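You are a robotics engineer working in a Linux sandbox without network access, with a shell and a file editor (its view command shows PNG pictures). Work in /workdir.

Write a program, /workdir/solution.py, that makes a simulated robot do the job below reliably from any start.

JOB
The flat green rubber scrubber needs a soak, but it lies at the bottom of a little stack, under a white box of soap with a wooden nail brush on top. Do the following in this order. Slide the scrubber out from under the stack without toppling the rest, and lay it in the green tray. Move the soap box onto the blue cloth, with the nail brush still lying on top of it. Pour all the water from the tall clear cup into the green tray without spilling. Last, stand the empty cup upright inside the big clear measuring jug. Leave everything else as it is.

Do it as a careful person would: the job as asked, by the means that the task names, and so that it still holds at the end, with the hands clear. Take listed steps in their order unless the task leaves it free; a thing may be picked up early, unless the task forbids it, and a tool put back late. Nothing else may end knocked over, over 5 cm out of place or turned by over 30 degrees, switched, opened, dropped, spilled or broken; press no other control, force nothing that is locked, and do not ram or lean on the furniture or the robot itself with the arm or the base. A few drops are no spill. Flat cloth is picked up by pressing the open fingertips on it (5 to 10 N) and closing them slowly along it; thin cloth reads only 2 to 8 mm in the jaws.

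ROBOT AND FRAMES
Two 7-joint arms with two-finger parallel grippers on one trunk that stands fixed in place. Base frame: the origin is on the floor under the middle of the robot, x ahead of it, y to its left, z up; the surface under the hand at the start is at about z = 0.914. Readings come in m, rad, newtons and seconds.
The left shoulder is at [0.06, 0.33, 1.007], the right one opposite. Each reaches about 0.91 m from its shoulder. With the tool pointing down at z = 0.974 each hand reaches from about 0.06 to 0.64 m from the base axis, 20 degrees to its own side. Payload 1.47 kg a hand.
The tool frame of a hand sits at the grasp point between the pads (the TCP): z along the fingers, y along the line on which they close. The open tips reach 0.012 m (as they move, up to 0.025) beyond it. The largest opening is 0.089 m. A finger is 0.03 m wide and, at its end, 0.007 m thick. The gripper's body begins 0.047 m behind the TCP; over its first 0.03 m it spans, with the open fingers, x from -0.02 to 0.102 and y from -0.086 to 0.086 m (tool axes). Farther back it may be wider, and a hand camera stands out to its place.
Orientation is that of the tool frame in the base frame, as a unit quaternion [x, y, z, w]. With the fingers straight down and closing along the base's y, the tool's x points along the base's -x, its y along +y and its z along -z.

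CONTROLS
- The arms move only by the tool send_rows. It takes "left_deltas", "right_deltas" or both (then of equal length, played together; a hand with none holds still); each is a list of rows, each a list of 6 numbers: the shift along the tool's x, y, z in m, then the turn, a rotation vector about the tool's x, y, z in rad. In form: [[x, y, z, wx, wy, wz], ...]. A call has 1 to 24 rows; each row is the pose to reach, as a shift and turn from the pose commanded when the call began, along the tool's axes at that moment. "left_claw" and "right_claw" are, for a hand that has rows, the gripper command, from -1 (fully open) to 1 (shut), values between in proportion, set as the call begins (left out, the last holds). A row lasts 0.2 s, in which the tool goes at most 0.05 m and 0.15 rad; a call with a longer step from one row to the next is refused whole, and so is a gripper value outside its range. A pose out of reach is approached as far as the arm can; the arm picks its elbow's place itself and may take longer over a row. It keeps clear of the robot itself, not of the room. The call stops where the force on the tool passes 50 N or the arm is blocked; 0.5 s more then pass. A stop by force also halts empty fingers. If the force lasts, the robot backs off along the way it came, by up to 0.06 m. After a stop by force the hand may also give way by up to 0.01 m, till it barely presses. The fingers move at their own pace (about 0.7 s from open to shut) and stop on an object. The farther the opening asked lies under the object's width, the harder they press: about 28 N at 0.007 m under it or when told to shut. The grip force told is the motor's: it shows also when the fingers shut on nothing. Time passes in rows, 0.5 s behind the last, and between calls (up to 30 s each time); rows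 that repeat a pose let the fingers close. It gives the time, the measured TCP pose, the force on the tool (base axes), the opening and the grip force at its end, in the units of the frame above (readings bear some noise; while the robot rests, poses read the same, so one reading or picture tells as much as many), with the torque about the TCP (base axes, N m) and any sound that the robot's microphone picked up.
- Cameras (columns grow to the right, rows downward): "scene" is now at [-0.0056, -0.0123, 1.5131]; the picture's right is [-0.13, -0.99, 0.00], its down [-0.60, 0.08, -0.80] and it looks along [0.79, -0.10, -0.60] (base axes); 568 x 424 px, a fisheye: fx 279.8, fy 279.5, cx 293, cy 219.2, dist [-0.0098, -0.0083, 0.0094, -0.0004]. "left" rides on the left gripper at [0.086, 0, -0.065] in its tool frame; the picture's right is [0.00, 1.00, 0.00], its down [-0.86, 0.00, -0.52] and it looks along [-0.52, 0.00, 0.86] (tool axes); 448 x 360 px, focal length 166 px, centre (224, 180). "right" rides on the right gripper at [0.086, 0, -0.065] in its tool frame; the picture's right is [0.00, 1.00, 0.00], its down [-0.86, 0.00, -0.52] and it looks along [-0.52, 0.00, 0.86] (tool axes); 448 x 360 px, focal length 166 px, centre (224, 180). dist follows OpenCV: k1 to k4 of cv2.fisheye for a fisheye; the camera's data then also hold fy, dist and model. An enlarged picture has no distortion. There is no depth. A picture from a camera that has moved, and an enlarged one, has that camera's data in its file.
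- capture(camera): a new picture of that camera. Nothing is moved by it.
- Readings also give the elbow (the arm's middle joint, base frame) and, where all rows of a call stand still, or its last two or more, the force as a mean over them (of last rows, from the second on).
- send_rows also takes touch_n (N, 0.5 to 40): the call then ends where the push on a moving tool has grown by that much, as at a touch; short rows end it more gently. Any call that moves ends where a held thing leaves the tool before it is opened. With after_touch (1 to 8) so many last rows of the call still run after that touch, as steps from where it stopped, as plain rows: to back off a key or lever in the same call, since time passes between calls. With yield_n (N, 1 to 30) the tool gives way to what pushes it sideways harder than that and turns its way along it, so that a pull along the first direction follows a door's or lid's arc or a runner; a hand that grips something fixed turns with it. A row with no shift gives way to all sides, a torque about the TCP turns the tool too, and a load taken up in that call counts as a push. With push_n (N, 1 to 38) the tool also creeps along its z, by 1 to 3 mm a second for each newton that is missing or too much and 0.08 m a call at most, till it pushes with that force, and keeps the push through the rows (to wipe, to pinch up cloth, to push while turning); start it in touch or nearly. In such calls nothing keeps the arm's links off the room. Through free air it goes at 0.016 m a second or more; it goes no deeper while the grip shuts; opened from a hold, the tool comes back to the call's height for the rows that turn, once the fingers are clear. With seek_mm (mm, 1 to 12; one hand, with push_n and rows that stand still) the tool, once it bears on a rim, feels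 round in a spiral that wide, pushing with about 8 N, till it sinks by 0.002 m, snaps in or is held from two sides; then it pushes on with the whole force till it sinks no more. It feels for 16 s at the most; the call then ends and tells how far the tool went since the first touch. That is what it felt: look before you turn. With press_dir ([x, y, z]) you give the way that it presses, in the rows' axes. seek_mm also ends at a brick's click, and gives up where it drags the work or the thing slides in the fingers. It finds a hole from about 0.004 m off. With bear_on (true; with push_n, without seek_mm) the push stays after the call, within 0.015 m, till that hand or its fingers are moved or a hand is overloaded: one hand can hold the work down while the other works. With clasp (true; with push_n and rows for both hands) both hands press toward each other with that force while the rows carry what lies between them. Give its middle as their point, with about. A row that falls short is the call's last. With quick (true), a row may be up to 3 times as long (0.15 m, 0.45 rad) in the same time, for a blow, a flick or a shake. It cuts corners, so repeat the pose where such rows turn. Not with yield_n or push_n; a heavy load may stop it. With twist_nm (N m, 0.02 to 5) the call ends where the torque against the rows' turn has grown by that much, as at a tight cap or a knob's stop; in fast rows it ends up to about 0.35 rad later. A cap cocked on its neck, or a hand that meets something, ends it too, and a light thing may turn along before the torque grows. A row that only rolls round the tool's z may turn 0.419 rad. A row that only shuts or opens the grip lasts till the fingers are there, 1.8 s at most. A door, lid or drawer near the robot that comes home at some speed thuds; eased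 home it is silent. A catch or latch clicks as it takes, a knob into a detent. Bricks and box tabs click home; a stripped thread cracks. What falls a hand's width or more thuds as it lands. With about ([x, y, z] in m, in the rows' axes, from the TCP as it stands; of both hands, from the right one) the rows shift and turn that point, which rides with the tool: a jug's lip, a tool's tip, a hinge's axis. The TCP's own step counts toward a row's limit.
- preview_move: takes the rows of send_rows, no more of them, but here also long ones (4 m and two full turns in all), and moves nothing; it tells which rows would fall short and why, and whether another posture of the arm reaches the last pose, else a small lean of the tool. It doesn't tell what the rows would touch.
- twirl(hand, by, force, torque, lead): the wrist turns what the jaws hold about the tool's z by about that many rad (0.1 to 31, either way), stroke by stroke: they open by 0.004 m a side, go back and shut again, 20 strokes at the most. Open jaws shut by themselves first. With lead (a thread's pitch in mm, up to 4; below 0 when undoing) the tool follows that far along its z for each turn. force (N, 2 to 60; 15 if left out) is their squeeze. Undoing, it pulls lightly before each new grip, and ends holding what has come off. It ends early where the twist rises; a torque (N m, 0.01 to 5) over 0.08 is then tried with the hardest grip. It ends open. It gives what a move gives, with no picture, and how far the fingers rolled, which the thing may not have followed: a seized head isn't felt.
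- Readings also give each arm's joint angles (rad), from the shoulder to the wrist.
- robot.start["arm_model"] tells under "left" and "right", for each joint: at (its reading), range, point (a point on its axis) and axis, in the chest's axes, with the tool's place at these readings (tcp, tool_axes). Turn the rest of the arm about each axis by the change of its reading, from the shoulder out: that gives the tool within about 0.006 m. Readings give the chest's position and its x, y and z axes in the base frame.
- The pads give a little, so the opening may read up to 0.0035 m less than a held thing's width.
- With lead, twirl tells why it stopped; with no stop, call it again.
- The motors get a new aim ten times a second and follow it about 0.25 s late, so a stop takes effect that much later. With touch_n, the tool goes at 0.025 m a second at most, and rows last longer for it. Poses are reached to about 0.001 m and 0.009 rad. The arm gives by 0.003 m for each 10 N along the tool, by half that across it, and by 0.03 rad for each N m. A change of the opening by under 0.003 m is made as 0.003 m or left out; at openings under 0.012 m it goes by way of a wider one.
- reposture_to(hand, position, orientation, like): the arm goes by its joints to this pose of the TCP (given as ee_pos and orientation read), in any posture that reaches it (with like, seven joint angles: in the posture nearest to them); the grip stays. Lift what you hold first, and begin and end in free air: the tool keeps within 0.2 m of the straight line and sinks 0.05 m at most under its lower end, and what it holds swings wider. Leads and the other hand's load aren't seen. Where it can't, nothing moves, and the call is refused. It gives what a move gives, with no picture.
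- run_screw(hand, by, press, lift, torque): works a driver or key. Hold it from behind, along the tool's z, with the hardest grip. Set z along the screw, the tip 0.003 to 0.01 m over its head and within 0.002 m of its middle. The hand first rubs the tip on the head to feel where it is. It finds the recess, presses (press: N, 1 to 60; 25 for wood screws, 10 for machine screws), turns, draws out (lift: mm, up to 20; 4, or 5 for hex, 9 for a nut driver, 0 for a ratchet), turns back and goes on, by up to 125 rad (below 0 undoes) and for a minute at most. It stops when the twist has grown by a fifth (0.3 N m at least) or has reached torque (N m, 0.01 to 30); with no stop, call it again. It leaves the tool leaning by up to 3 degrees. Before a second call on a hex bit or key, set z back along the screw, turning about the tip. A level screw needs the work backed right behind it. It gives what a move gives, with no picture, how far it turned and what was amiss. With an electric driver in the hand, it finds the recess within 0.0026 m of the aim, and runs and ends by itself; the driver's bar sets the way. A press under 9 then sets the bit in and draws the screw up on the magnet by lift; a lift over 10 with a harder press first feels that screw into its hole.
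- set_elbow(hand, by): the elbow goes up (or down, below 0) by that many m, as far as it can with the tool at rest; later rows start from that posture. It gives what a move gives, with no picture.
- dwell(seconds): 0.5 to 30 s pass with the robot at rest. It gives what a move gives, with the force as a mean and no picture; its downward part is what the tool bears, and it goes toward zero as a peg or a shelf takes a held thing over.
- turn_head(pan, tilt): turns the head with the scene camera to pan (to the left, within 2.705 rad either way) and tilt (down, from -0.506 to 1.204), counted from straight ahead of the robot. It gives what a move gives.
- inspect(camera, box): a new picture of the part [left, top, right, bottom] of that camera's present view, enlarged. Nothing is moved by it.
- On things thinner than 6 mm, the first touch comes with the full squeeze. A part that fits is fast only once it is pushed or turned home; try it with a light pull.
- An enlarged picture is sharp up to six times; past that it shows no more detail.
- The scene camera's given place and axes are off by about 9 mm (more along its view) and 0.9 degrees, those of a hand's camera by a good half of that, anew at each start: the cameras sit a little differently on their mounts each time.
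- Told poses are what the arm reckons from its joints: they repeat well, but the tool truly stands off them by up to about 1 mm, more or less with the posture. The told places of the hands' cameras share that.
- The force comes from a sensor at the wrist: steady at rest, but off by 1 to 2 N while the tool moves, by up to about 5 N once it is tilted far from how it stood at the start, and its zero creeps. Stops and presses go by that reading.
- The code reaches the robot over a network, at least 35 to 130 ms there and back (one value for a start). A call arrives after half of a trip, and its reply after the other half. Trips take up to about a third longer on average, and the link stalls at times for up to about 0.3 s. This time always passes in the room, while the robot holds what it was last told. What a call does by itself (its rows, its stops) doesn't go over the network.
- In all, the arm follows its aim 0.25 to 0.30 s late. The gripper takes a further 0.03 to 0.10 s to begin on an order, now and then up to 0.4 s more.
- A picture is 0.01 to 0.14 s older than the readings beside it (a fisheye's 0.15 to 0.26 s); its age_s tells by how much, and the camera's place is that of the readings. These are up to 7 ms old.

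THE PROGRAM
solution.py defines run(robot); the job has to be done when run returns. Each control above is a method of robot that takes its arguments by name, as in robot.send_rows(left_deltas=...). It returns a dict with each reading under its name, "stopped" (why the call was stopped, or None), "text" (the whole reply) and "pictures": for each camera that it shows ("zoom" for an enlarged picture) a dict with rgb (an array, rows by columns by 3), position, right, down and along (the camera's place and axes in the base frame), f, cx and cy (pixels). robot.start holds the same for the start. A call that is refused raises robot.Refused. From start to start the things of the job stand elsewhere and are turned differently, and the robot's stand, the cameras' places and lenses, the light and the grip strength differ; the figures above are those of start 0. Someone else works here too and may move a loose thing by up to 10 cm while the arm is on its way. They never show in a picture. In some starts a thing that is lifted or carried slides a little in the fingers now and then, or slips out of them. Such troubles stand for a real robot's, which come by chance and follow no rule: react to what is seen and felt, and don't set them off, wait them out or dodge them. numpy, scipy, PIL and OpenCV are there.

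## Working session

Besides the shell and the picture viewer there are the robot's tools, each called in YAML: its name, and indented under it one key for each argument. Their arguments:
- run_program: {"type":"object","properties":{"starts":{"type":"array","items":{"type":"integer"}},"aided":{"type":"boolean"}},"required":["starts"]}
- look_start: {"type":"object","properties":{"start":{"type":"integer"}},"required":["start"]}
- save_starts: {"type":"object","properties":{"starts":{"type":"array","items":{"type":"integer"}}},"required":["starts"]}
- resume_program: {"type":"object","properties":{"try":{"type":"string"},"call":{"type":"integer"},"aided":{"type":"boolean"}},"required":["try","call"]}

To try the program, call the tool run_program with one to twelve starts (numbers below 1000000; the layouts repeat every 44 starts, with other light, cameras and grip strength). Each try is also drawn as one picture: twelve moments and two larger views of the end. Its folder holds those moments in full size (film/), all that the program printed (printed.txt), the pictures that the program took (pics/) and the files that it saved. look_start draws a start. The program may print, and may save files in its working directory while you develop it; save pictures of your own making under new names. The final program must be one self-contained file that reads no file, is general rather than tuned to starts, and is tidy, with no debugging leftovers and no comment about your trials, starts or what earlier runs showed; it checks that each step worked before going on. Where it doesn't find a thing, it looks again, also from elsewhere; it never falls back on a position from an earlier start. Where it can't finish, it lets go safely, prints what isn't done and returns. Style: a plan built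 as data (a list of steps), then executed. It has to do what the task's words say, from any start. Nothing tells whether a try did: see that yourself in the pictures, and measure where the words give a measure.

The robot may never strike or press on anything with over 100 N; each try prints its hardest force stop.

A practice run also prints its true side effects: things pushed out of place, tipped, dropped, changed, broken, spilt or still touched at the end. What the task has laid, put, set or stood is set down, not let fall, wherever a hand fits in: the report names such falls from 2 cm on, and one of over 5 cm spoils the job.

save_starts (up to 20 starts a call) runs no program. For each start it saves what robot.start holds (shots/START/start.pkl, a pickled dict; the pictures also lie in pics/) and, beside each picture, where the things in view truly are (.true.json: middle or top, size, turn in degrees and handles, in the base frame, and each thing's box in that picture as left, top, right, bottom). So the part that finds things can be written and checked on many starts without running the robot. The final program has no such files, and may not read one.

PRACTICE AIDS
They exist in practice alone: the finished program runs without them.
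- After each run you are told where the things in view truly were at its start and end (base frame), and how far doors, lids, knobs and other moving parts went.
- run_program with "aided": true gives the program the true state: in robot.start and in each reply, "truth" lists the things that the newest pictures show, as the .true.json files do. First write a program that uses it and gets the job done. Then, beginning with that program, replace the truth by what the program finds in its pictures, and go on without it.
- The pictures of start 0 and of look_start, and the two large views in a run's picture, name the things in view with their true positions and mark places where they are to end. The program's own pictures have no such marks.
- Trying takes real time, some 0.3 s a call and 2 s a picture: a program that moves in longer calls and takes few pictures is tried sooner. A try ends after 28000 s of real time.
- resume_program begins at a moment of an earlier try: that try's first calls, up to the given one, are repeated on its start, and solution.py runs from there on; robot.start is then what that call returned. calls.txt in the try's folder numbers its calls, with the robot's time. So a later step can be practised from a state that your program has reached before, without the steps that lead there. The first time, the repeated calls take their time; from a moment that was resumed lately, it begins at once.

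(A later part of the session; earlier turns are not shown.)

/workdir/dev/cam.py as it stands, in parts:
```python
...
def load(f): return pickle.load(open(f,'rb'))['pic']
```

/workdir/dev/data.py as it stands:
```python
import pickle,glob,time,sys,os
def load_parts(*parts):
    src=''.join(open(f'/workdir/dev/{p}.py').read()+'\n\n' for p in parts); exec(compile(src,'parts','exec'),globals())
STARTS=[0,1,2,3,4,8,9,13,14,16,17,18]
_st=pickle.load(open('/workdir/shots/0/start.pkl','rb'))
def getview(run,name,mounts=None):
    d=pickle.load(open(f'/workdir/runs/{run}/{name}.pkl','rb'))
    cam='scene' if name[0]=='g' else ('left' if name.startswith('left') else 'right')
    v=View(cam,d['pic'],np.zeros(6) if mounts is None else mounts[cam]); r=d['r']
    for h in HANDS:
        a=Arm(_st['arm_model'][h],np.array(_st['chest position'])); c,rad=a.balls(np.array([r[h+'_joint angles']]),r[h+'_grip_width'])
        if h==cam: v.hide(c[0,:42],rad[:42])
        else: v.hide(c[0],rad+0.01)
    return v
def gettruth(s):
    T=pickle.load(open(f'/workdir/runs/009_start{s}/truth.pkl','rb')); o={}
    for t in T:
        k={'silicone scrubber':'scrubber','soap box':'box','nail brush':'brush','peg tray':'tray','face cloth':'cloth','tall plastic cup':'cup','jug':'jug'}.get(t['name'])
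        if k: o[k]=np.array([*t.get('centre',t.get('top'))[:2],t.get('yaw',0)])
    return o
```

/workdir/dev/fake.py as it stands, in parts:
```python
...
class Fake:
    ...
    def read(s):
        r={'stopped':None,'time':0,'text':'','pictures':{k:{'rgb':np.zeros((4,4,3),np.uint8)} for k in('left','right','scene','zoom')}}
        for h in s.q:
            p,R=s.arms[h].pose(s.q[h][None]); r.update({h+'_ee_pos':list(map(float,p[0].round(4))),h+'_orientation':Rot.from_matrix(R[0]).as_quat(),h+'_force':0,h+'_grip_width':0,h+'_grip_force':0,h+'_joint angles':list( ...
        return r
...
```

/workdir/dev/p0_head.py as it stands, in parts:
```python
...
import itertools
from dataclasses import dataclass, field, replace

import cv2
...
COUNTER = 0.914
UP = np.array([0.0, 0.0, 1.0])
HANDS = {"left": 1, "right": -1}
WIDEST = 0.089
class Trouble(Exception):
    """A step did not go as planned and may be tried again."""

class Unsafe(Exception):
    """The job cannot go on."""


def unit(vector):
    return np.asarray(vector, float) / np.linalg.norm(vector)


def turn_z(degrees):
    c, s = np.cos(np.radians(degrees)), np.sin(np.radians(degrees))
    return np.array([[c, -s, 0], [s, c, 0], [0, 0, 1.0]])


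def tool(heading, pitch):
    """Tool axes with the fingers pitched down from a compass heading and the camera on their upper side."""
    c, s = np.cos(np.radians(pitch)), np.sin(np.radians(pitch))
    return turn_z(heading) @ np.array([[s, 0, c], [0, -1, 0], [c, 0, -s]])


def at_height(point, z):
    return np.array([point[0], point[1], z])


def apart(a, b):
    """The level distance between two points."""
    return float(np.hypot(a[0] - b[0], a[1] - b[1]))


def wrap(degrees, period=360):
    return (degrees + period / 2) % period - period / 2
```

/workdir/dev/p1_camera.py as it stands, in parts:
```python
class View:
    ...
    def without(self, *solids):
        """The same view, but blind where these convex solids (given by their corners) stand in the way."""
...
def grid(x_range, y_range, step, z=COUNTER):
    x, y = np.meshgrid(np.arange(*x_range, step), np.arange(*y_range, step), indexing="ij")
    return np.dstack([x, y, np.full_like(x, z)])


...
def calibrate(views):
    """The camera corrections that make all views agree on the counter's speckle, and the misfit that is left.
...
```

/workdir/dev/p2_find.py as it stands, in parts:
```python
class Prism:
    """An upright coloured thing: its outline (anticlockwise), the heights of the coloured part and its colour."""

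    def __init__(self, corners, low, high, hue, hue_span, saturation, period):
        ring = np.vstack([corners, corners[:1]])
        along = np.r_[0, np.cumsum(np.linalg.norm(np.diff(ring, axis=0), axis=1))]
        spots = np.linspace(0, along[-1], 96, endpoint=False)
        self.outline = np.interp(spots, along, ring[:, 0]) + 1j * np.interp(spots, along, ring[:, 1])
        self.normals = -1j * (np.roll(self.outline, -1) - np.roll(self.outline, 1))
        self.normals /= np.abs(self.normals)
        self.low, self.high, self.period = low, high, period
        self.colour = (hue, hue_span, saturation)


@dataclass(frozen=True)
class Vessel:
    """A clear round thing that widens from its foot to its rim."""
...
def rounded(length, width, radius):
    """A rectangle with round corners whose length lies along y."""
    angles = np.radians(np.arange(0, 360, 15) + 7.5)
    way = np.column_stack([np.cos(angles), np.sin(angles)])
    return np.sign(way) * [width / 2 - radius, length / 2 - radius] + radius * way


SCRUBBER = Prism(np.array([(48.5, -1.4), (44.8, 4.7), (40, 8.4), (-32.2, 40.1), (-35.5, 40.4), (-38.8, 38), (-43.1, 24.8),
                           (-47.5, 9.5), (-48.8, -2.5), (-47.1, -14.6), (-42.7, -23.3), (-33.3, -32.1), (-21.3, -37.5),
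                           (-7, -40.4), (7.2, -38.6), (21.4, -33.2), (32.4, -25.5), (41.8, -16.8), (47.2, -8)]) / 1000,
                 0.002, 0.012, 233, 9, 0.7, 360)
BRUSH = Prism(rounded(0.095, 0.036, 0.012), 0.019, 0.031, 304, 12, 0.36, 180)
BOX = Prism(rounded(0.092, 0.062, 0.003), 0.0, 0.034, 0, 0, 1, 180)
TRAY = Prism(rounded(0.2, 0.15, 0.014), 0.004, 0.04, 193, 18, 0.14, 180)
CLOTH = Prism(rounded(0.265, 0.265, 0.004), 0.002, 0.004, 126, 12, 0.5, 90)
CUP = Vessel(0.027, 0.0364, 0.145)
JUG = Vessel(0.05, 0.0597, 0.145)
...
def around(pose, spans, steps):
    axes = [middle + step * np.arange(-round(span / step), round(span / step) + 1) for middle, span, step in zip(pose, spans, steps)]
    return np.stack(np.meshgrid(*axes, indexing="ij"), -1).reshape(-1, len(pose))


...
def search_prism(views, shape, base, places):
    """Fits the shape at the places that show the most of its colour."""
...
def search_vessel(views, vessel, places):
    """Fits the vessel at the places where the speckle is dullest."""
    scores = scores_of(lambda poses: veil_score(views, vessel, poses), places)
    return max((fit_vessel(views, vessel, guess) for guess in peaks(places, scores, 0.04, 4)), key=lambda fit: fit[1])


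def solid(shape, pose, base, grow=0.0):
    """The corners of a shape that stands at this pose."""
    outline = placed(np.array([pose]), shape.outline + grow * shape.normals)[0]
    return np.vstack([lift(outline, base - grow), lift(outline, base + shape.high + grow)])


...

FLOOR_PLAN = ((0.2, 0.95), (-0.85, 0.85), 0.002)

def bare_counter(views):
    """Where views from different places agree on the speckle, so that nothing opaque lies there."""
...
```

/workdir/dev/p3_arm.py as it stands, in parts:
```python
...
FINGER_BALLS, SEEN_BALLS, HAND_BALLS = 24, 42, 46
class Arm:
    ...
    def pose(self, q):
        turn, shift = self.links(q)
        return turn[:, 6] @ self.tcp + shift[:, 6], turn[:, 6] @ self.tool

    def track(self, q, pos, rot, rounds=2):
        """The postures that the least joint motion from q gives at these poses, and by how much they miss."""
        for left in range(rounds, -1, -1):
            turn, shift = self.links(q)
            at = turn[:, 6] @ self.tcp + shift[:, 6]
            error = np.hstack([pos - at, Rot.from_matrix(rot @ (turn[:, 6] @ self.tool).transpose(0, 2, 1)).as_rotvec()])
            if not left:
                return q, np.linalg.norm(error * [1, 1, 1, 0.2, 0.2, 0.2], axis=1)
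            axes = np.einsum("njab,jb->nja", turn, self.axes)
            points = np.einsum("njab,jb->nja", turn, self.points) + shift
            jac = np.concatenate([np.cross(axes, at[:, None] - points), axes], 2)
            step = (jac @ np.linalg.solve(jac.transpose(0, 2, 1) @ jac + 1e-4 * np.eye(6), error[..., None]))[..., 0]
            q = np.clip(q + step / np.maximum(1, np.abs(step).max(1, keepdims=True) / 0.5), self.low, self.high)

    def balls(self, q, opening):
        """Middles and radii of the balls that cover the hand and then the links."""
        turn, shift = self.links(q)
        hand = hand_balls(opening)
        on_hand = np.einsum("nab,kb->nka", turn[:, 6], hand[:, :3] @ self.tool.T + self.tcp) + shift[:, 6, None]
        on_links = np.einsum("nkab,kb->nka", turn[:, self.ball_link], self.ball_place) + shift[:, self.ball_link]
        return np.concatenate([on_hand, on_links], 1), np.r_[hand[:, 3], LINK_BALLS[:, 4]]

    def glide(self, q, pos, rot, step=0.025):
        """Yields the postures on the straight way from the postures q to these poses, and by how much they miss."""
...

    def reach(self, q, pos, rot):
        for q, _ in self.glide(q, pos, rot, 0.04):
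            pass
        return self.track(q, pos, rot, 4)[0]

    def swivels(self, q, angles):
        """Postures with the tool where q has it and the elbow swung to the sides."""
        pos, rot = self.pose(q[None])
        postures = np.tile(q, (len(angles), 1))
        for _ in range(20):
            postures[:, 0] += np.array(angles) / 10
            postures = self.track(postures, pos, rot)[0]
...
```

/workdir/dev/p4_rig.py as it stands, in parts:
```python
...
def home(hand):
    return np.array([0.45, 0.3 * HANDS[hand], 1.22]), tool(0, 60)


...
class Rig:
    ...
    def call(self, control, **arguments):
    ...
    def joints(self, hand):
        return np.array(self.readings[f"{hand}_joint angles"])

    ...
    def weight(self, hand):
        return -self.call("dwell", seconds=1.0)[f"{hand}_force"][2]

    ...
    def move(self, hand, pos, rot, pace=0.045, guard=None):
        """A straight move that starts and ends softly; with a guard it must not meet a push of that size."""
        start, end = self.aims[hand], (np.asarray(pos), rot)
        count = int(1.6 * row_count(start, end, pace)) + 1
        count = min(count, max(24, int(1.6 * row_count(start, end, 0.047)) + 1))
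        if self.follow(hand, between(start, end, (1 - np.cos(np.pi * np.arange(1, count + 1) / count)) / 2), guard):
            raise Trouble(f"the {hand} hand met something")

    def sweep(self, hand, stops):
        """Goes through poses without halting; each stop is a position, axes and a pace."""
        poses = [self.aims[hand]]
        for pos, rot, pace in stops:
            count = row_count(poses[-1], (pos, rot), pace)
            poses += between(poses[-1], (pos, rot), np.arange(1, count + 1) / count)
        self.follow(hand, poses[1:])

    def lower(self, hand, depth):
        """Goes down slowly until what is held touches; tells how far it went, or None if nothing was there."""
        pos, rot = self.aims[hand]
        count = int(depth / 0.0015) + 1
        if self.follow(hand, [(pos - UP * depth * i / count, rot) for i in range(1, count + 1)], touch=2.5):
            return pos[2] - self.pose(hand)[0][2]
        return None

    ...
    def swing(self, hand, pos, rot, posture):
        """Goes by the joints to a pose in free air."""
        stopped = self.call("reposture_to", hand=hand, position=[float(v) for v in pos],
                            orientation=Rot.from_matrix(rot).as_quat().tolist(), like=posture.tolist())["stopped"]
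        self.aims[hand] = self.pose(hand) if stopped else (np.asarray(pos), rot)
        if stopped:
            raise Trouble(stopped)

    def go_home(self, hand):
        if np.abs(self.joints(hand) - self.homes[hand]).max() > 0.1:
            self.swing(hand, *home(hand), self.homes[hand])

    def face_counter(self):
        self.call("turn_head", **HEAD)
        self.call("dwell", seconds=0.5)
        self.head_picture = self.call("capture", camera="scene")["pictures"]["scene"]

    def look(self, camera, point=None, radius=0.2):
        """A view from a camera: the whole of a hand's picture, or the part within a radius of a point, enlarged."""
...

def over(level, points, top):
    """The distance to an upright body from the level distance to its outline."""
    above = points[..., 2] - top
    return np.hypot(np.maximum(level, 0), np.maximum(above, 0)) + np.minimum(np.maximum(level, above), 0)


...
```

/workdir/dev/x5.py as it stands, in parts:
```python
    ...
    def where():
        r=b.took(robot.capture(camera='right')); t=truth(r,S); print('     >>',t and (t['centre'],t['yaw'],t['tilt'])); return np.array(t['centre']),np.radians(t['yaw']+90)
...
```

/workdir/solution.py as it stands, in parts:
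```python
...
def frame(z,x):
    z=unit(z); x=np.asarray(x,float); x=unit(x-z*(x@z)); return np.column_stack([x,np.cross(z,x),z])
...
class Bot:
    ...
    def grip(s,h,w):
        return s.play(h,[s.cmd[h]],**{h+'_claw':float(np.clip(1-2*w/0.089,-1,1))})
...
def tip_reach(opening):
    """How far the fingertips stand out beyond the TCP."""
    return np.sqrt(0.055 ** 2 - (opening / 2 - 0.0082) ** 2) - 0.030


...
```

View /workdir/tmp/m.png

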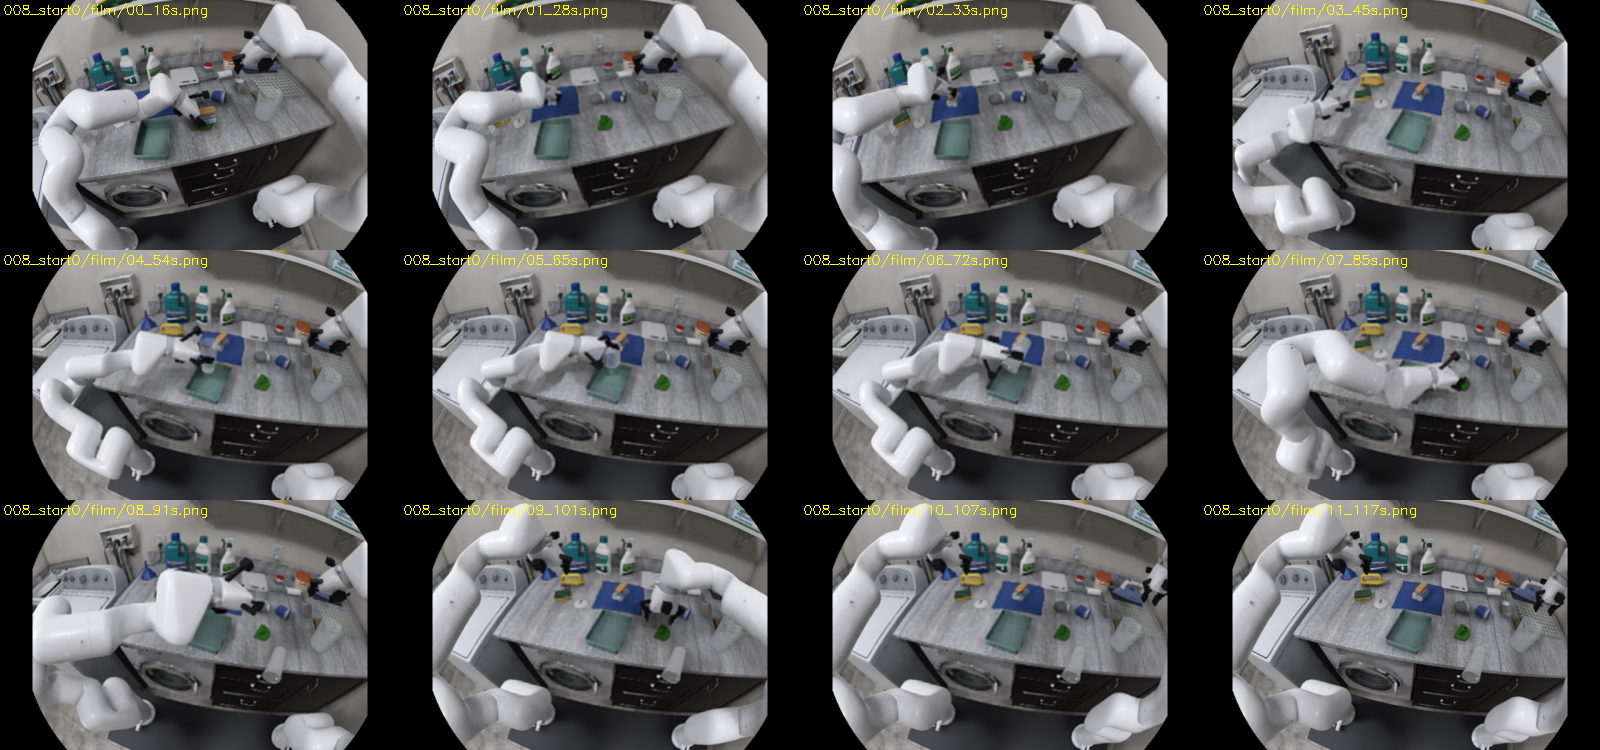

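```bash
cd /workdir; python3 - <<'E'
import re
p=open('dev/p3_arm.py').read()
p=p.replace("""            q = np.clip(q + step / np.maximum(1, np.abs(step).max(1, keepdims=True) / 0.5), self.low, self.high)
""","""            q = q + step / np.maximum(1, np.abs(step).max(1, keepdims=True) / 0.5)
""")
p=p.replace("""    def reach(self, q, pos, rot):
        for q, _ in self.glide(q, pos, rot, 0.04):
            pass
        return self.track(q, pos, rot, 4)[0]
""","""    def reach(self, q, pos, rot):
        \"\"\"Postures like q at these poses, with the roll of the tool left to the last joint.\"\"\"
        change = self.pose(q)[1].transpose(0, 2, 1) @ rot
        roll = np.arctan2(change[:, 1, 0] - change[:, 0, 1], change[:, 0, 0] + change[:, 1, 1])
        q = q + np.outer(roll * (self.axes[6] @ self.tool[:, 2]), np.eye(7)[6])
        for q, _ in self.glide(q, pos, rot, 0.04):
            pass
        q = self.track(q, pos, rot, 4)[0]
        q[:, 6] = wrap(q[:, 6], 2 * np.pi)
        return q
""")
open('dev/p3_arm.py','w').write(p)

p=open('dev/p4_rig.py').read()
i=p.index('def over(level')
rig=p[:i]
rig=rig.replace("0.3 * HANDS[hand], 1.22","0.44 * HANDS[hand], 1.22").replace("touch=2.5","touch=3.0")
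open('dev/p4_rig.py','w').write(rig.rstrip()+'\n')
E
cat > dev/p5_plan.py <<'E'
def over(level, points, top):
    """The distance to an upright body from the level distance to its outline."""
    above = points[..., 2] - top
    return np.hypot(np.maximum(level, 0), np.maximum(above, 0)) + np.minimum(np.maximum(level, above), 0)


@dataclass(frozen=True)
class Block:
    """An upright part of a thing, with a rounded rectangle for an outline; a hollow one is only a wall."""
    length: float
    width: float
    height: float
    corner: float
    offset: float = 0.0
    hollow: bool = False

    def level(self, flat):
        x, y = np.abs(flat.real - self.offset) - self.width / 2 + self.corner, np.abs(flat.imag) - self.length / 2 + self.corner
        return np.hypot(np.maximum(x, 0), np.maximum(y, 0)) + np.minimum(np.maximum(x, y), 0) - self.corner

    def corners(self):
        ring = rounded(self.length, self.width, self.corner)[1::3] + [self.offset, 0]
        return np.array([(x, y, z) for x, y in ring for z in (0, self.height)])


@dataclass
class Thing:
    """A thing of the job: what it looks like, its bulk, where it was last seen and the height that it stands on."""
    look: object
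    blocks: tuple
    wanted: float = 0.02
    floor: float = COUNTER
    pose: np.ndarray = None
    soft = False

    def base(self):
        return at_height(self.pose, self.floor)

    def spot(self, x, y, z):
        """A point given in the thing's own axes."""
        return self.base() + turn_z(self.pose[2]) @ [x, y, z]

    def corners(self):
        return np.array([self.spot(*corner) for block in self.blocks for corner in block.corners()])

    def flat(self, points):
        return (points[..., 0] + 1j * points[..., 1] - complex(*self.pose[:2])) * np.exp(-1j * np.radians(self.pose[2]))

    def level(self, points):
        return np.minimum.reduce([block.level(self.flat(points)) for block in self.blocks])

    def distance(self, points):
        flat, distances = self.flat(points), []
        for block in self.blocks:
            level = block.level(flat)
            distances.append(over(np.abs(level + 0.001) - 0.001 if block.hollow else level, points, self.floor + block.height))
        return np.minimum.reduce(distances)


@dataclass(frozen=True)
class Balls:
    """A body covered by balls."""
    middles: np.ndarray
    radii: np.ndarray
    wanted, soft = 0.03, False

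    def distance(self, points):
        gaps = cdist(points.reshape(-1, 3), self.middles) - self.radii
        return gaps.min(1).reshape(points.shape[:-1])


@dataclass(frozen=True)
class Clutter:
    """The low things about the counter that are no part of the job, as a map of level distances to them."""
    gaps: np.ndarray
    wanted, soft = 0.015, True

    def level(self, points):
        cells = ((points[..., :2] - [FLOOR_PLAN[0][0], FLOOR_PLAN[1][0]]) / FLOOR_PLAN[2]).astype(int)
        cells = np.clip(cells, 0, np.array(self.gaps.shape) - 1)
        return self.gaps[cells[..., 0], cells[..., 1]]

    def distance(self, points):
        return over(self.level(points), points, COUNTER + 0.06)


class Room:
    """The counter, the walls beside and behind it, and the robot's mast and head."""
    wanted, soft = 0.025, False

    @staticmethod
    def distance(points):
        x, y, z = np.moveaxis(points, -1, 0)
        counter = np.hypot(np.maximum(0.22 - x, 0), np.maximum(z - COUNTER, 0)) + np.minimum(z - COUNTER, 0) * (x > 0.22)
        mast = np.hypot(x + 0.03, y) - np.where(z > 1.4, 0.11, 0.06)
        return np.minimum.reduce([counter, mast, 0.93 - x, y + 0.79])


@dataclass(frozen=True)
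class Leg:
    """The end of a straight move. The load is points in the tool frame; it and the fingers may touch the bodies named."""
    pos: np.ndarray
    rot: np.ndarray
    opening: float = WIDEST
    load: np.ndarray = field(default_factory=lambda: np.zeros((0, 3)))
    touching: tuple = ()


class Planner:
    """Rehearses routes on a model of the arm and picks the one that keeps best clear of everything."""

    def __init__(self, rig):
        self.rig = rig
        self.seeds = {hand: arm.swivels(rig.homes[hand], (0, 0.3, -0.3, 0.65, -0.65)) for hand, arm in rig.arms.items()}

    def choose(self, hand, route_for, options, bodies, swing=False, strict=True):
        """The best of the options, which map the arguments of route_for to a cost, and the posture to swing to first.

        Unless strict, the least bad route is taken where none is clear."""
        arm, now = self.rig.arms[hand], self.rig.joints(hand)
        other = next(name for name in HANDS if name != hand)
        bodies = {"room": Room, "other arm": Balls(*self.rig.balls(other)), **bodies}
        seeds = self.seeds[hand] if swing else now[None]
        keys = [key for key in options for _ in seeds]
        routes = [route for route in (route_for(*key) for key in options) for _ in seeds]
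        first = np.tile(seeds, (len(options), 1))
        wanted = {"reach": 0.002, "range": 0.3, "stretch": 0.4, "pace": 0.25, **{name: body.wanted for name, body in bodies.items()}}
        least = {name: np.full(len(keys), np.inf) for name in wanted}
        firm = [name for name in wanted if strict and not (name in bodies and bodies[name].soft)]
        alive = np.arange(len(keys))
        if swing:
            first = arm.reach(first, np.array([route[0].pos for route in routes]), np.array([route[0].rot for route in routes]))
            for part in np.linspace(0.2, 0.8, 4):
                self.measure(arm, now + part * (first - now), [route[0] for route in routes], bodies, least, alive)
        q = first
        for index in range(len(routes[0])):
            legs, before = [routes[i][index] for i in alive], q
            for q, miss in arm.glide(q, np.array([leg.pos for leg in legs]), np.array([leg.rot for leg in legs])):
                self.measure(arm, q, legs, bodies, least, alive)
                for name, value in (("reach", 0.002 - miss), ("pace", 0.5 - np.abs(q - before).max(1)), ("stretch", q[:, 3] - 0.55),
                                    ("range", np.minimum(q - arm.low, arm.high - q).min(1) - 0.06)):
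                    least[name][alive] = np.minimum(least[name][alive], value)
                before = q
            going = np.all([np.isfinite(q).all(1)] + [least[name][alive] > 0 for name in firm], 0)
            q, alive = q[going], alive[going]
            self.last = least, keys, index
            if not len(alive):
                raise Trouble(f"no clear way for the {hand} hand")
        costs = sum(np.maximum(1 - least[name][alive] / room, 0) ** 2 for name, room in wanted.items())
        costs = costs + [options[keys[i]] for i in alive] + 0.02 * np.abs(first[alive] - self.rig.homes[hand]).sum(1)
        best = alive[costs.argmin()]
        self.last = least, keys, best, costs.min(), len(alive), q[costs.argmin()]
        return keys[best], first[best]

    @staticmethod
    def measure(arm, q, legs, bodies, least, which):
        """Lowers the least clearances by those of these postures."""
        middles, radii = arm.balls(q, legs[0].opening)
        pos, rot = arm.pose(q)
        loads = np.einsum("nab,nkb->nka", rot, np.array([leg.load for leg in legs])) + pos[:, None]
        points = np.concatenate([loads, middles], 1)
        radii = np.r_[np.zeros(loads.shape[1]), radii + 0.008 * (np.arange(len(radii)) >= HAND_BALLS)]
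        for name, body in bodies.items():
            skip = loads.shape[1] + FINGER_BALLS if name in legs[0].touching else 0
            least[name][which] = np.minimum(least[name][which], (body.distance(points[:, skip:]) - radii[skip:]).min(1))
E
cat dev/c9.py | head -40; python3 - <<'E'
import pickle
d=pickle.load(open('/workdir/runs/009_start0/gz0.pkl','rb')); print(d['pic']['rgb'].shape,d['pic']['f'])
d=pickle.load(open('/workdir/runs/009_start0/left0z.pkl','rb')); print(d['pic']['rgb'].shape,d['pic']['f'])
st=pickle.load(open('/workdir/shots/0/start.pkl','rb')); print(st['arm_model']['left']['range'])
E
```

```text
exec(open('/workdir/dev/data.py').read()); load_parts('p0_head','p1_camera','p2_find','arm')
M=pickle.load(open('/workdir/tmp/mounts.pkl','rb')); o=[]
for s in (0,1,3,14,16,18):
    V=[getview(f'009_start{s}',n,M[s]) for n in 'left0 left1 left2 right0 right1 right2 gz0 gz1 gz2'.split()]; t=time.time()
    b=bare_counter(V); pl=grid(*FLOOR_PLAN); im=np.max([v.sample(v.rgb,v.project(pl)) for v in V[6:]],0)[...,::-1]; im[...,2]=np.where(b,im[...,2],255); o.append(im[::-1,::-1].astype(np.uint8)); print(time.time()-t)
cv2.imwrite('tmp/m1.png',np.vstack([np.hstack(o[i:i+2]) for i in (0,2,4)]))
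(568, 568, 3) 659.2
(360, 448, 3) 616.3
[[-3.05433, 3.05433], [-2.02458, 2.05949], [-3.05433, 3.05433], [-0.05236, 3.15905], [-3.05433, 3.05433], [-1.65806, 3.10669], [-3.05433, 3.05433]]
```

```bash
cd /workdir; python3 - <<'E'
p=open('dev/p5_plan.py').read()
p=p.replace('''    """A thing of the job: what it looks like, its bulk, where it was last seen and the height that it stands on."""
    look: object
    blocks: tuple
    wanted: float = 0.02
    floor: float = COUNTER
    pose: np.ndarray = None
    soft = False
''','''    """A thing of the job, with where it was last seen and the height that it stands on."""
    look: object
    blocks: tuple
    deck: float = 0.0
    wanted: float = 0.02
    soft: bool = False
    floor: float = COUNTER
    pose: np.ndarray = None
''')
p=p.replace('''        return np.array([self.spot(*corner) for block in self.blocks for corner in block.corners()])
''','''        return self.base() + np.vstack([block.corners for block in self.blocks]) @ turn_z(self.pose[2]).T
''')
p=p.replace('''    def corners(self):
        ring =''','''    @cached_property
    def corners(self):
        ring =''')
p=p.replace("""    offset: float = 0.0
""","").replace("flat.real - self.offset","flat.real").replace(" + [self.offset, 0]","")
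p=p.replace('''    """The end of a straight move. The load is points in the tool frame; it and the fingers may touch the bodies named."""
    pos: np.ndarray
    rot: np.ndarray
    opening: float = WIDEST
    load: np.ndarray = field(default_factory=lambda: np.zeros((0, 3)))
    touching: tuple = ()
''','''    """The end of a straight move; the fingers and what they hold may touch the bodies named."""
    pos: np.ndarray
    rot: np.ndarray
    touching: tuple = ()
    hold: "Hold" = None


class Hold:
    """How a thing sits in a hand: its foot, axes and corners in the tool frame."""

    def __init__(self, name, thing, pos, rot, width):
        self.name, self.width = name, width
        self.foot = (thing.base() - pos) @ rot
        self.axes = rot.T @ turn_z(thing.pose[2])
        self.corners = (thing.corners() - pos) @ rot

    def leg(self, foot, yaw, touching=(), roll=0):
        """The move that brings the thing's foot to a point, upright unless the tool is rolled."""
        rot = turn_z(yaw) @ self.axes.T @ turn_z(roll)
        return Leg(foot - rot @ self.foot, rot, touching, self)
''')
p=p.replace('''        middles, radii = arm.balls(q, legs[0].opening)
        pos, rot = arm.pose(q)
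        loads = np.einsum("nab,nkb->nka", rot, np.array([leg.load for leg in legs])) + pos[:, None]
        points = np.concatenate([loads, middles], 1)
        radii = np.r_[np.zeros(loads.shape[1]), radii + 0.008 * (np.arange(len(radii)) >= HAND_BALLS)]
        for name, body in bodies.items():
            skip = loads.shape[1] + FINGER_BALLS if name in legs[0].touching else 0
            least[name][which] = np.minimum(least[name][which], (body.distance(points[:, skip:]) - radii[skip:]).min(1))
''','''        hold, grasping = legs[0].hold, FINGER_BALLS
        points, radii = arm.balls(q, hold.width if hold else WIDEST)
        radii[HAND_BALLS:] += 0.008
        if hold:
            pos, rot = arm.pose(q)
            load = np.array([leg.hold.corners for leg in legs]) @ rot.transpose(0, 2, 1) + pos[:, None]
            points, radii = np.concatenate([load, points], 1), np.r_[np.zeros(len(hold.corners)), radii]
            grasping += len(hold.corners)
        for name, body in bodies.items():
            if not hold or name != hold.name:
                skip = grasping if name in legs[0].touching else 0
                least[name][which] = np.minimum(least[name][which], (body.distance(points[:, skip:]) - radii[skip:]).min(1))
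''')
open('dev/p5_plan.py','w').write(p)
p=open('dev/p0_head.py').read()
p=p.replace("from dataclasses import dataclass, field, replace\n","from dataclasses import dataclass, replace\nfrom functools import cached_property, partial\nfrom typing import Callable\n")
p=p.replace('''

class Unsafe(Exception):
    """The job cannot go on."""
''','')
open('dev/p0_head.py','w').write(p)
p=open('dev/p2_find.py').read()
i=p.index('def solid('); j=p.index('FLOOR_PLAN =')
open('dev/old_handle.txt','w').write(p[i:j])
p=p[:i]+p[j:]
p=p.replace("BRUSH = Prism(rounded(0.095, 0.036, 0.012), 0.019, 0.031, 304, 12, 0.36, 180)\nBOX = Prism(rounded(0.092, 0.062, 0.003), 0.0, 0.034, 0, 0, 1, 180)\n","BRUSH_ON_BOX = Prism(rounded(0.095, 0.036, 0.012), 0.053, 0.065, 304, 12, 0.36, 180)\n")
open('dev/p2_find.py','w').write(p)
E
cat > dev/p6_scene.py <<'E'
PORTABLE = ("scrubber", "box", "cup")


class Scene:
    """Where the things of the job are. The white box is told by the brush that lies on it."""

    def __init__(self, rig):
        self.rig = rig
        self.things = {
            "box": Thing(BRUSH_ON_BOX, (Block(0.092, 0.062, 0.034, 0.003), Block(0.095, 0.036, 0.068, 0.012)), floor=COUNTER + 0.013),
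            "scrubber": Thing(SCRUBBER, (Block(0.081, 0.098, 0.014, 0.035),), deck=0.013, wanted=0.01),
            "tray": Thing(TRAY, (Block(0.2, 0.15, 0.04, 0.014, hollow=True),), deck=0.004),
            "cloth": Thing(CLOTH, (Block(0.265, 0.265, 0.005, 0.004),), deck=0.005),
            "jug": Thing(JUG, (Block(0.12, 0.12, JUG.height, 0.06, hollow=True),), deck=0.004, wanted=0.03),
            "cup": Thing(CUP, (Block(0.073, 0.073, CUP.height, 0.0365),), wanted=0.035)}
        self.holds = {}
        self.seen = set()
        self.clutter = self.front_edge = None

    def overview(self):
        return [self.rig.look("scene", np.array([0.51, y, COUNTER])) for y in (0.5, 0.16, -0.16, -0.5)]

    def roam(self):
        """Views of the counter from both hands, each from three places."""
        views = []
        for hand, side in HANDS.items():
            for eye, heading in (((0.53, 0.45, 1.27), 40), ((0.49, 0.3, 1.32), 0), ((0.53, 0.12, 1.27), -40)):
                rot = tool(side * heading, 60)
                self.rig.move(hand, np.multiply(eye, (1, side, 1)) - rot @ HAND_CAMERA, rot)
                views.append(self.rig.look(hand))
            self.rig.move(hand, *home(hand))
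        return views

    def survey(self):
        """Trues the cameras up against each other, and maps the counter's edge and what else lies on it."""
        self.rig.face_counter()
        views = self.roam() + self.overview()
        mounts, misfit = calibrate(views)
        if misfit > 0.0005:
            raise Trouble("the cameras do not agree")
        self.rig.mounts = mounts
        self.refresh(views[-4:])
        plan, bare = grid(*FLOOR_PLAN), bare_counter(views) > 0
        self.front_edge = plan[np.argmax(bare.mean(1) > 0.2), 0, 0]
        bare |= plan[..., 0] < self.front_edge + 0.04
        for thing in self.known().values():
            bare |= thing.level(plan) < 0.045
        taken = cv2.morphologyEx((~bare).astype(np.uint8), cv2.MORPH_OPEN, np.ones((11, 11)))
        self.clutter = Clutter(cv2.distanceTransform(1 - taken, cv2.DIST_L2, 5) * FLOOR_PLAN[2])

    def known(self):
        """The things that have been found, with those in a hand moved to where it has them."""
        for hand, hold in self.holds.items():
            pos, rot = self.rig.aims[hand]
            foot, ahead = pos + rot @ hold.foot, rot @ hold.axes[:, 0]
            self.things[hold.name].pose = np.array([*foot[:2], np.degrees(np.arctan2(ahead[1], ahead[0]))])
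            self.things[hold.name].floor = foot[2]
        return {name: thing for name, thing in self.things.items() if thing.pose is not None}

    def bodies(self):
        """All that an arm is to keep clear of; the jug's handle may stand off it in any direction."""
        bodies = {**self.known(), "clutter": self.clutter}
        if "jug" in bodies:
            bodies["handle"] = replace(bodies["jug"], blocks=(Block(0.2, 0.2, 0.135, 0.1),), soft=True, wanted=0.04)
        return bodies

    def floor_at(self, name, point):
        decks = [thing.deck for other, thing in self.known().items() if other != name and thing.level(point) < 0]
        return COUNTER + max(decks, default=0)

    def free_spots(self, name, near):
        """A few bare places for a thing, the best first."""
        spots = grid((self.front_edge + 0.08, 0.62), (-0.44, 0.6), 0.04).reshape(-1, 3)
        room = np.min([body.level(spots) for other, body in self.bodies().items() if other != name], 0)
        costs = np.linalg.norm(spots[:, :2] - near[:2], axis=1) + 3 * np.maximum(0.09 - room, 0)
        return [spots[i] for i in np.argsort(costs) if room[i] > 0.055][:5]

    def find(self, name, views):
        """Looks for a thing near where it was, then all over the counter; tells whether it was found."""
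        thing, known = self.things[name], self.known()
        opaque = {"box", *(hold.name for hold in self.holds.values())} & set(known) - {name}
        views = [view.without(*(known[other].corners() for other in opaque)) for view in views]
        areas = [((0.56, 0, 0), (0.3, 0.72, 0))]
        if thing.pose is not None:
            areas.insert(0, (thing.pose, (0.12, 0.12, 0)))
        for middle, spans in areas:
            places = around(middle, spans, (0.01, 0.01, 1))
            if name == "cup" and "jug" in known:
                places = places[known["jug"].level(places) > 0.02]
            pose, quality = thing.look.search(views, thing.floor, places)
            if quality > thing.look.sure:
                before = 0 if thing.pose is None else thing.pose[2]
                thing.pose = np.array([*pose[:2], before + wrap(pose[2] - before, thing.look.period)])
                return True
        return False

    def refresh(self, views=None):
        views = views or self.overview()
        self.seen = {name for name in self.things if self.find(name, views)}
        for name in self.seen.intersection(PORTABLE):
            if "scrubber" in self.seen or name != "box":
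                self.things[name].floor = self.floor_at(name, self.things[name].base())

    def require(self, *names):
        """The things named; those that the head did not see are looked for from the hands too."""
        missing = [name for name in names if name not in self.seen]
        views = self.roam() + self.overview() if missing else []
        for name in missing:
            if not self.find(name, views):
                raise Trouble(f"the {name} is not to be seen")
            self.seen.add(name)
        return [self.things[name] for name in names]

    def sight(self, hand, name):
        """Looks at a thing closely; tells how far it has moved since it was last seen."""
        before = self.things[name].corners()
        middle = (before.min(0) + before.max(0)) / 2
        radius = np.linalg.norm(before - middle, axis=1).max()
        if not self.find(name, [self.rig.look(hand, middle, radius + 0.03), self.rig.look("scene", middle, radius + 0.09)]):
            raise Trouble(f"the {name} is no longer to be seen")
        return np.linalg.norm(self.things[name].corners() - before, axis=1).max()
E
cat > dev/p7_job.py <<'E'
UNDERFOOT = ("room", "clutter", "cloth", "scrubber")
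CARRY = COUNTER + 0.08
ATTEMPTS = 6


def pads_at(point, rot, width):
    """The tool pose with the middle of the fingertips over a point and their lowest corner at its height."""
    return point + UP * 0.015 * abs(rot[2, 0]) - tip_reach(width) * rot[:, 2], rot


def box_by_its_sides(box, end, pitch):
    return pads_at(box.spot(0, -0.018 * end, 0.003), tool(box.pose[2] + 90 * end, pitch), 0.061)


def scrubber_by_its_end(scrubber, skew, pitch):
    return pads_at(scrubber.spot(-0.034, 0.002, 0.002), tool(scrubber.pose[2] + 180 + skew, pitch), 0.07)


def scrubber_by_its_middle(scrubber, side, pitch):
    return pads_at(scrubber.spot(-0.0094, -0.0062, 0.002), tool(scrubber.pose[2] + 65 + 90 * side, pitch), 0.067)


def cup_by_its_waist(cup, heading, pitch):
    rot = tool(heading, pitch)
    return cup.spot(0, 0, 0.085) - 0.008 * rot[:, 2], rot


def cup_by_its_rim(cup, heading, pitch):
    rot = tool(heading, pitch)
    return cup.spot(0, 0, CUP.height) + 0.004 * rot[:, 2], rot


def costs(*choices):
    """All combinations of these choices, each of which maps values to costs, with their summed costs."""
    return {values: sum(choice[value] for choice, value in zip(choices, values)) for values in itertools.product(*choices)}


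def near(best, spread, step, cost=0.2):
    """Angles about the best one, at a cost that grows to the sides."""
    return {best + off: cost * abs(off) / spread for off in np.arange(-spread, spread + 1, step)}


@dataclass(frozen=True)
class Grasp:
    """A way to take hold of a thing: the tool pose for each option, and the openings that show a good grip."""
    name: str
    pose_for: Callable
    options: dict
    widths: tuple
    lean: float = 0.0


HOLD_BOX = Grasp("box", box_by_its_sides, costs({-1: 0, 1: 0}, {42: 0, 37: 0.3, 48: 0.5}), (0.057, 0.065))
PINCH_SCRUBBER = Grasp("scrubber", scrubber_by_its_end, costs({5: 0, 10: 0.3}, {95: 0, 100: 0.3}), (0.062, 0.082), lean=0.03)
LIFT_SCRUBBER = Grasp("scrubber", scrubber_by_its_middle, costs({-1: 0, 1: 0}, near(90, 10, 10)), (0.061, 0.075))
LIFT_BOX = Grasp("box", box_by_its_sides, costs({-1: 0, 1: 0}, {50: 0, 43: 0.1, 56: 0.1}), (0.057, 0.065))
LIFT_CUP = Grasp("cup", cup_by_its_waist, costs(near(0, 100, 20, 0.1), {20: 0, 14: 0.1}), (0.063, 0.071))
HANG_CUP = Grasp("cup", cup_by_its_rim, costs(near(0, 60, 30, 0.1), {85: 0, 75: 0.1, 65: 0.25, 55: 0.5}), (0.068, 0.077))


def transfer(hold, thing, foot, yaw, height=CARRY, touching=UNDERFOOT):
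    """Up, across and down."""
    return [hold.leg(at_height(thing.pose, height), thing.pose[2], UNDERFOOT), hold.leg(at_height(foot, height), yaw),
            hold.leg(foot, yaw, touching)]


def tipped(hold, tray, yaw, roll):
    """The cup rolled about the tool's axis, with its lip over the middle of the tray and as low as is safe."""
    upright = turn_z(yaw) @ hold.axes.T
    axis, side = upright @ turn_z(roll) @ hold.axes[:, 2], np.sign(roll) * upright[:, 1]
    height = np.interp(np.degrees(np.arccos(min(axis[2], 1))), (0, 45, 70, 90, 110), (0.215, 0.165, 0.115, 0.092, 0.078))
    lip = tray.spot(0, 0, height) - 0.008 * side
    return hold.leg(lip - CUP.rim * unit(axis * axis[2] - UP + 0.001 * side) - CUP.height * axis, yaw, roll=roll)


class Job:
    """The steps of the job and the skills that they share."""

    def __init__(self, robot):
        self.rig = Rig(robot)
        self.scene = Scene(self.rig)
        self.planner = Planner(self.rig)
        self.poured = self.cup_lowered = False

    def pick(self, hands, grasp, onward=lambda hold: [], goals={(): 0}):
        """Takes hold of a thing in a way that suits the route onward, with the first of these hands that can."""
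        rig, scene, thing = self.rig, self.scene, self.scene.things[grasp.name]

        def route_for(option, goal):
            pos, rot = grasp.pose_for(thing, *option)
            hover = pos - 0.08 * rot[:, 2] + grasp.lean * rot[:, 0]
            hold = Hold(grasp.name, thing, pos, rot, np.mean(grasp.widths))
            return [Leg(at_height(hover, HIGH), rot), Leg(hover, rot), Leg(pos, rot, (grasp.name, *UNDERFOOT)), *onward(hold, *goal)]

        for hand in hands:
            try:
                key, posture = self.planner.choose(hand, route_for, costs(grasp.options, goals), scene.bodies(), swing=True)
                break
            except Trouble:
                if hand == hands[-1]:
                    raise
        high = route_for(*key)[0]
        rig.swing(hand, high.pos, high.rot, posture)
        for index, pace, guard in ((1, 0.03, None), (2, 0.006, 5)):
            if scene.sight(hand, grasp.name) > 0.015:
                raise Trouble(f"the {grasp.name} has been moved")
            leg = route_for(*key)[index]
            rig.move(hand, leg.pos, leg.rot, pace, guard)
        width = rig.grip(hand, grasp.widths[0] - 0.008)
        if not grasp.widths[0] < width < grasp.widths[1]:
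            raise Trouble(f"the {hand} hand did not get hold of the {grasp.name}")
        scene.holds[hand] = Hold(grasp.name, thing, *rig.aims[hand], width)
        return hand

    def still_holds(self, hand):
        return hand in self.scene.holds and abs(self.rig.width(hand) - self.scene.holds[hand].width) < 0.006

    def bring(self, hand, leg, pace=0.02, guard=None):
        self.rig.move(hand, leg.pos, leg.rot, pace, guard)
        if not self.still_holds(hand):
            raise Trouble(f"the {leg.hold.name} has slipped")

    def carry(self, hand, onward, goals, target=None):
        """Brings what is held over its goal, following the target if that is moved; gives the goal chosen."""
        route_for = partial(onward, self.scene.holds[hand])
        for _ in range(ATTEMPTS):
            goal = self.planner.choose(hand, route_for, goals, self.scene.bodies())[0]
            for leg in route_for(*goal)[:2]:
                self.bring(hand, leg)
            if target is None or self.scene.sight(hand, target) < 0.015:
                return goal
        raise Trouble(f"the {target} does not stay in place")

    def place(self, hand, onward, goals, target=None, margin=0.016):
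        goal = self.carry(hand, onward, goals, target)
        _, above, down = onward(self.scene.holds[hand], *goal)
        self.bring(hand, above)
        self.bring(hand, replace(down, pos=down.pos + 0.025 * UP), 0.006, guard=4)
        self.set_down(hand, 0.025, margin)

    def set_down(self, hand, height, margin):
        """Lowers what is held through about this height until it rests, and lets go."""
        if self.rig.lower(hand, height + 0.007) is None:
            raise Trouble(f"there is nothing under the {self.scene.holds[hand].name}")
        self.let_go(hand, self.rig.width(hand) + margin)
        self.withdraw(hand)

    def let_go(self, hand, opening=WIDEST):
        self.scene.known()
        hold = self.scene.holds.pop(hand, None)
        if hold:
            thing = self.scene.things[hold.name]
            thing.floor = self.scene.floor_at(hold.name, thing.base())
        if self.rig.width(hand) < opening - 0.003:
            self.rig.grip(hand, opening)

    def put_aside(self, hand, wish=None):
        """Stands what is held on a bare part of the counter."""
        name = self.scene.holds[hand].name
        thing = self.scene.known()[name]
        spots = self.scene.free_spots(name, thing.pose if wish is None else wish)
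        goals = costs({index: 0.1 * index for index in range(len(spots))}, near(thing.pose[2], 100, 20, 0.1))
        self.place(hand, lambda hold, index, yaw: transfer(hold, thing, spots[index], yaw), goals)

    def withdraw(self, hand):
        """Draws an empty hand back and up, and parks it."""
        pos, rot = self.rig.aims[hand]

        def route_for(back):
            clear = pos - back * rot[:, 2]
            return [Leg(clear, rot), Leg(at_height(clear, max(clear[2], HIGH)), rot)]

        if pos[2] < HIGH - 0.005:
            option = self.planner.choose(hand, route_for, costs({0.08: 0, 0.05: 0.01, 0.0: 0.02}), self.scene.bodies(), strict=False)[0]
            for leg, pace in zip(route_for(*option), (0.015, 0.04)):
                self.rig.move(hand, leg.pos, leg.rot, pace)
        self.let_go(hand)
        self.rig.go_home(hand)

    def clear_hands(self):
        """Sets down whatever is still held and parks both hands."""
        for hand in sorted(HANDS, key=lambda hand: -HANDS[hand] * self.rig.pose(hand)[0][1]):
            if self.still_holds(hand):
                self.put_aside(hand)
            self.let_go(hand)
            self.withdraw(hand)

    def survey(self):
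        self.scene.survey()

    def surveyed(self):
        return self.scene.clutter is not None

    def slide_scrubber(self):
        """The left hand takes the weight of the box, so that it stays behind while the right hand pulls."""
        box, scrubber = self.scene.require("box", "scrubber")
        self.pick(("left",), HOLD_BOX)
        hold, height = self.scene.holds["left"], box.floor + 0.003
        self.scene.sight("left", "scrubber")
        self.bring("left", hold.leg(at_height(box.pose, height), box.pose[2]), 0.002)
        yaw = box.pose[2] + wrap(scrubber.pose[2] - 12 - box.pose[2], 180)
        try:
            self.ease_box(0.031, height, yaw)
            self.pull_scrubber()
            self.ease_box(0.11, height, yaw)
        except Trouble:
            self.let_go("right")
            self.withdraw("right")
            if self.still_holds("left"):
                self.scene.sight("left", "scrubber")
                if not self.scrubber_is_clear():
                    self.bring("left", hold.leg(at_height(scrubber.spot(0.009, -0.006, 0), height), yaw + 12), 0.005)
                self.set_down("left", height - COUNTER, 0.016)
            raise
        self.set_down("left", height - COUNTER, 0.016)

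    def ease_box(self, distance, height, yaw):
        """Moves the held box back along the scrubber until their middles are at least this far apart."""
        things = self.scene.known()
        box, scrubber = things["box"], things["scrubber"]
        back = max(distance - scrubber.flat(box.base()).real, 0)
        foot = at_height(box.pose, height) + turn_z(scrubber.pose[2]) @ [back, 0, 0]
        self.bring("left", self.scene.holds["left"].leg(foot, yaw), 0.004, guard=6)

    def pull_scrubber(self):
        things = self.scene.known()
        box, scrubber = things["box"], things["scrubber"]

        def pull(hold, veer):
            way = turn_z(scrubber.pose[2] + veer) @ [-1, 0, 0]
            room = (scrubber.pose[0] - self.scene.front_edge - 0.05) / max(-way[0], 0.01)
            length = np.clip(0.12 - scrubber.flat(box.base()).real, 0, max(room, 0))
            return [hold.leg(scrubber.base() + length * way, scrubber.pose[2], (*UNDERFOOT, "box"))]

        veers = costs(near(0, 20, 20, 0.3))
        self.pick(("right",), PINCH_SCRUBBER, pull, veers)
        route_for = partial(pull, self.scene.holds["right"])
        veer = self.planner.choose("right", route_for, veers, self.scene.bodies(), strict=False)[0]
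        self.bring("right", route_for(*veer)[0], 0.005, guard=12)
        self.let_go("right")
        self.withdraw("right")

    def scrubber_is_clear(self):
        things = self.scene.known()
        return things["box"].level(things["scrubber"].corners()).min() > 0.005

    def scrubber_is_out(self):
        self.scene.require("box", "scrubber")
        return self.scrubber_is_clear()

    def lay_scrubber(self):
        scrubber, tray = self.scene.require("scrubber", "tray")

        def onward(hold, yaw):
            return transfer(hold, scrubber, tray.spot(0, 0, tray.deck), yaw)

        goals = costs(near(scrubber.pose[2], 90, 30))
        self.place(self.pick(self.hands_for(scrubber), LIFT_SCRUBBER, onward, goals), onward, goals, "tray")

    def scrubber_in_tray(self):
        scrubber, tray = self.scene.require("scrubber", "tray")
        return tray.level(scrubber.corners()).max() < 0.003

    def move_box(self):
        box, cloth = self.scene.require("box", "cloth")

        def onward(hold, yaw, short):
            return transfer(hold, box, cloth.spot(0, 0, cloth.deck) - [short, 0, 0], yaw)

        goals = costs(near(box.pose[2], 120, 20, 0.1), {0.0: 0, 0.02: 0.2, 0.045: 0.6})
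        self.place(self.pick(("left", "right"), LIFT_BOX, onward, goals), onward, goals, "cloth")

    def box_on_cloth(self):
        box, cloth = self.scene.require("box", "cloth")
        return cloth.level(box.corners()).max() < -0.01

    def pour(self):
        cup, tray = self.scene.require("cup", "tray")

        def onward(hold, yaw, sense):
            return [hold.leg(at_height(cup.pose, CARRY), cup.pose[2], UNDERFOOT),
                    *(tipped(hold, tray, yaw, sense * roll) for roll in (0.1, 45, 75, 100, 125))]

        goals = costs(near(cup.pose[2], 100, 25, 0.1), {1: 0, -1: 0})
        hand = self.pick(self.hands_for(cup), LIFT_CUP, onward, goals)
        yaw, sense = self.carry(hand, onward, goals, "tray")
        hold, full = self.scene.holds[hand], self.rig.weight(hand)
        for rolls, pause in ((np.r_[0.1:60:5, 60:125.1:2], 4), (np.r_[120:0:-7, 0.1], 0.5)):
            legs = [tipped(hold, tray, yaw, sense * roll) for roll in rolls]
            self.rig.sweep(hand, [(leg.pos, leg.rot, 0.045) for leg in legs])
            self.rig.call("dwell", seconds=pause)
        self.poured = self.still_holds(hand) and full - self.rig.weight(hand) > 0.3
        self.put_aside(hand, np.array([self.scene.front_edge + 0.15, -0.12]))

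    def cup_is_empty(self):
        return self.poured

    def stand_cup(self):
        cup, jug = self.scene.require("cup", "jug")

        def onward(hold, yaw):
            return transfer(hold, cup, jug.spot(0, 0, jug.deck), yaw, COUNTER + JUG.height + 0.025, (*UNDERFOOT, "jug", "handle"))

        goals = costs(near(cup.pose[2], 90, 30, 0.1))
        self.place(self.pick(self.hands_for(jug), HANG_CUP, onward, goals), onward, goals, "jug", margin=0.008)
        self.cup_lowered = True

    def cup_in_jug(self):
        return self.cup_lowered

    @staticmethod
    def hands_for(thing):
        return sorted(HANDS, key=lambda hand: -HANDS[hand] * thing.pose[1])


@dataclass(frozen=True)
class Step:
    name: str
    act: Callable
    done: Callable


PLAN = [
    Step("look over the counter", Job.survey, Job.surveyed),
    Step("slide the scrubber out from under the stack", Job.slide_scrubber, Job.scrubber_is_out),
    Step("lay the scrubber in the tray", Job.lay_scrubber, Job.scrubber_in_tray),
    Step("move the soap box with the brush onto the cloth", Job.move_box, Job.box_on_cloth),
    Step("pour the water into the tray", Job.pour, Job.cup_is_empty),
    Step("stand the cup in the jug", Job.stand_cup, Job.cup_in_jug),
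]


def carry_out(job, step):
    """Tries a step until it is seen to be done; each try ends with the hands clear and a fresh look."""
    for _ in range(ATTEMPTS):
        for part in (step.act, Job.clear_hands):
            try:
                part(job)
            except Trouble as trouble:
                print(f"{step.name}: {trouble}")
        try:
            job.scene.refresh()
            if step.done(job):
                return True
        except Trouble as trouble:
            print(f"{step.name}: {trouble}")
    return False


def run(robot):
    job = Job(robot)
    job.clear_hands()
    for index, step in enumerate(PLAN):
        if not carry_out(job, step):
            print("Not done: " + "; ".join(later.name for later in PLAN[index:]))
            return
    print("The job is done.")
E
python3 - <<'E'
p=open('/workdir/dev/p2_find.py').read()
p=p.replace('''        self.colour = (hue, hue_span, saturation)
''','''        self.colour = (hue, hue_span, saturation)

    def search(self, views, floor, places):
        return search_prism(views, self, floor, places)
''').replace('''and its colour."""

    def __init__''','''and its colour."""
    sure = 0.5

    def __init__''').replace('''    height: float

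    def radius(self, z):
        return self.foot + (self.rim - self.foot) * z / self.height
''','''    height: float
    sure, period = 0.5, 1e-6

    def radius(self, z):
        return self.foot + (self.rim - self.foot) * z / self.height

    def search(self, views, floor, places):
        return search_vessel(views, self, places)
''')
open('/workdir/dev/p2_find.py','w').write(p)
E
cat > dev/build.sh <<'E'
#!/bin/bash
# usage: build.sh [extra parts]
cd /workdir/dev
: > ../solution.py
first=1
for p in p0_head p1_camera p2_find p3_arm p4_rig p5_plan p6_scene p7_job "$@"; do
  [ $first = 1 ] || printf '\n\n' >> ../solution.py
  first=0
  python3 -c "import sys;sys.stdout.write(open('$p.py').read().strip('\n')+'\n')" >> ../solution.py
done
python3 -m py_compile ../solution.py && wc -l ../solution.py
E
chmod +x dev/build.sh; dev/build.sh
```

```text
1409 ../solution.py
```

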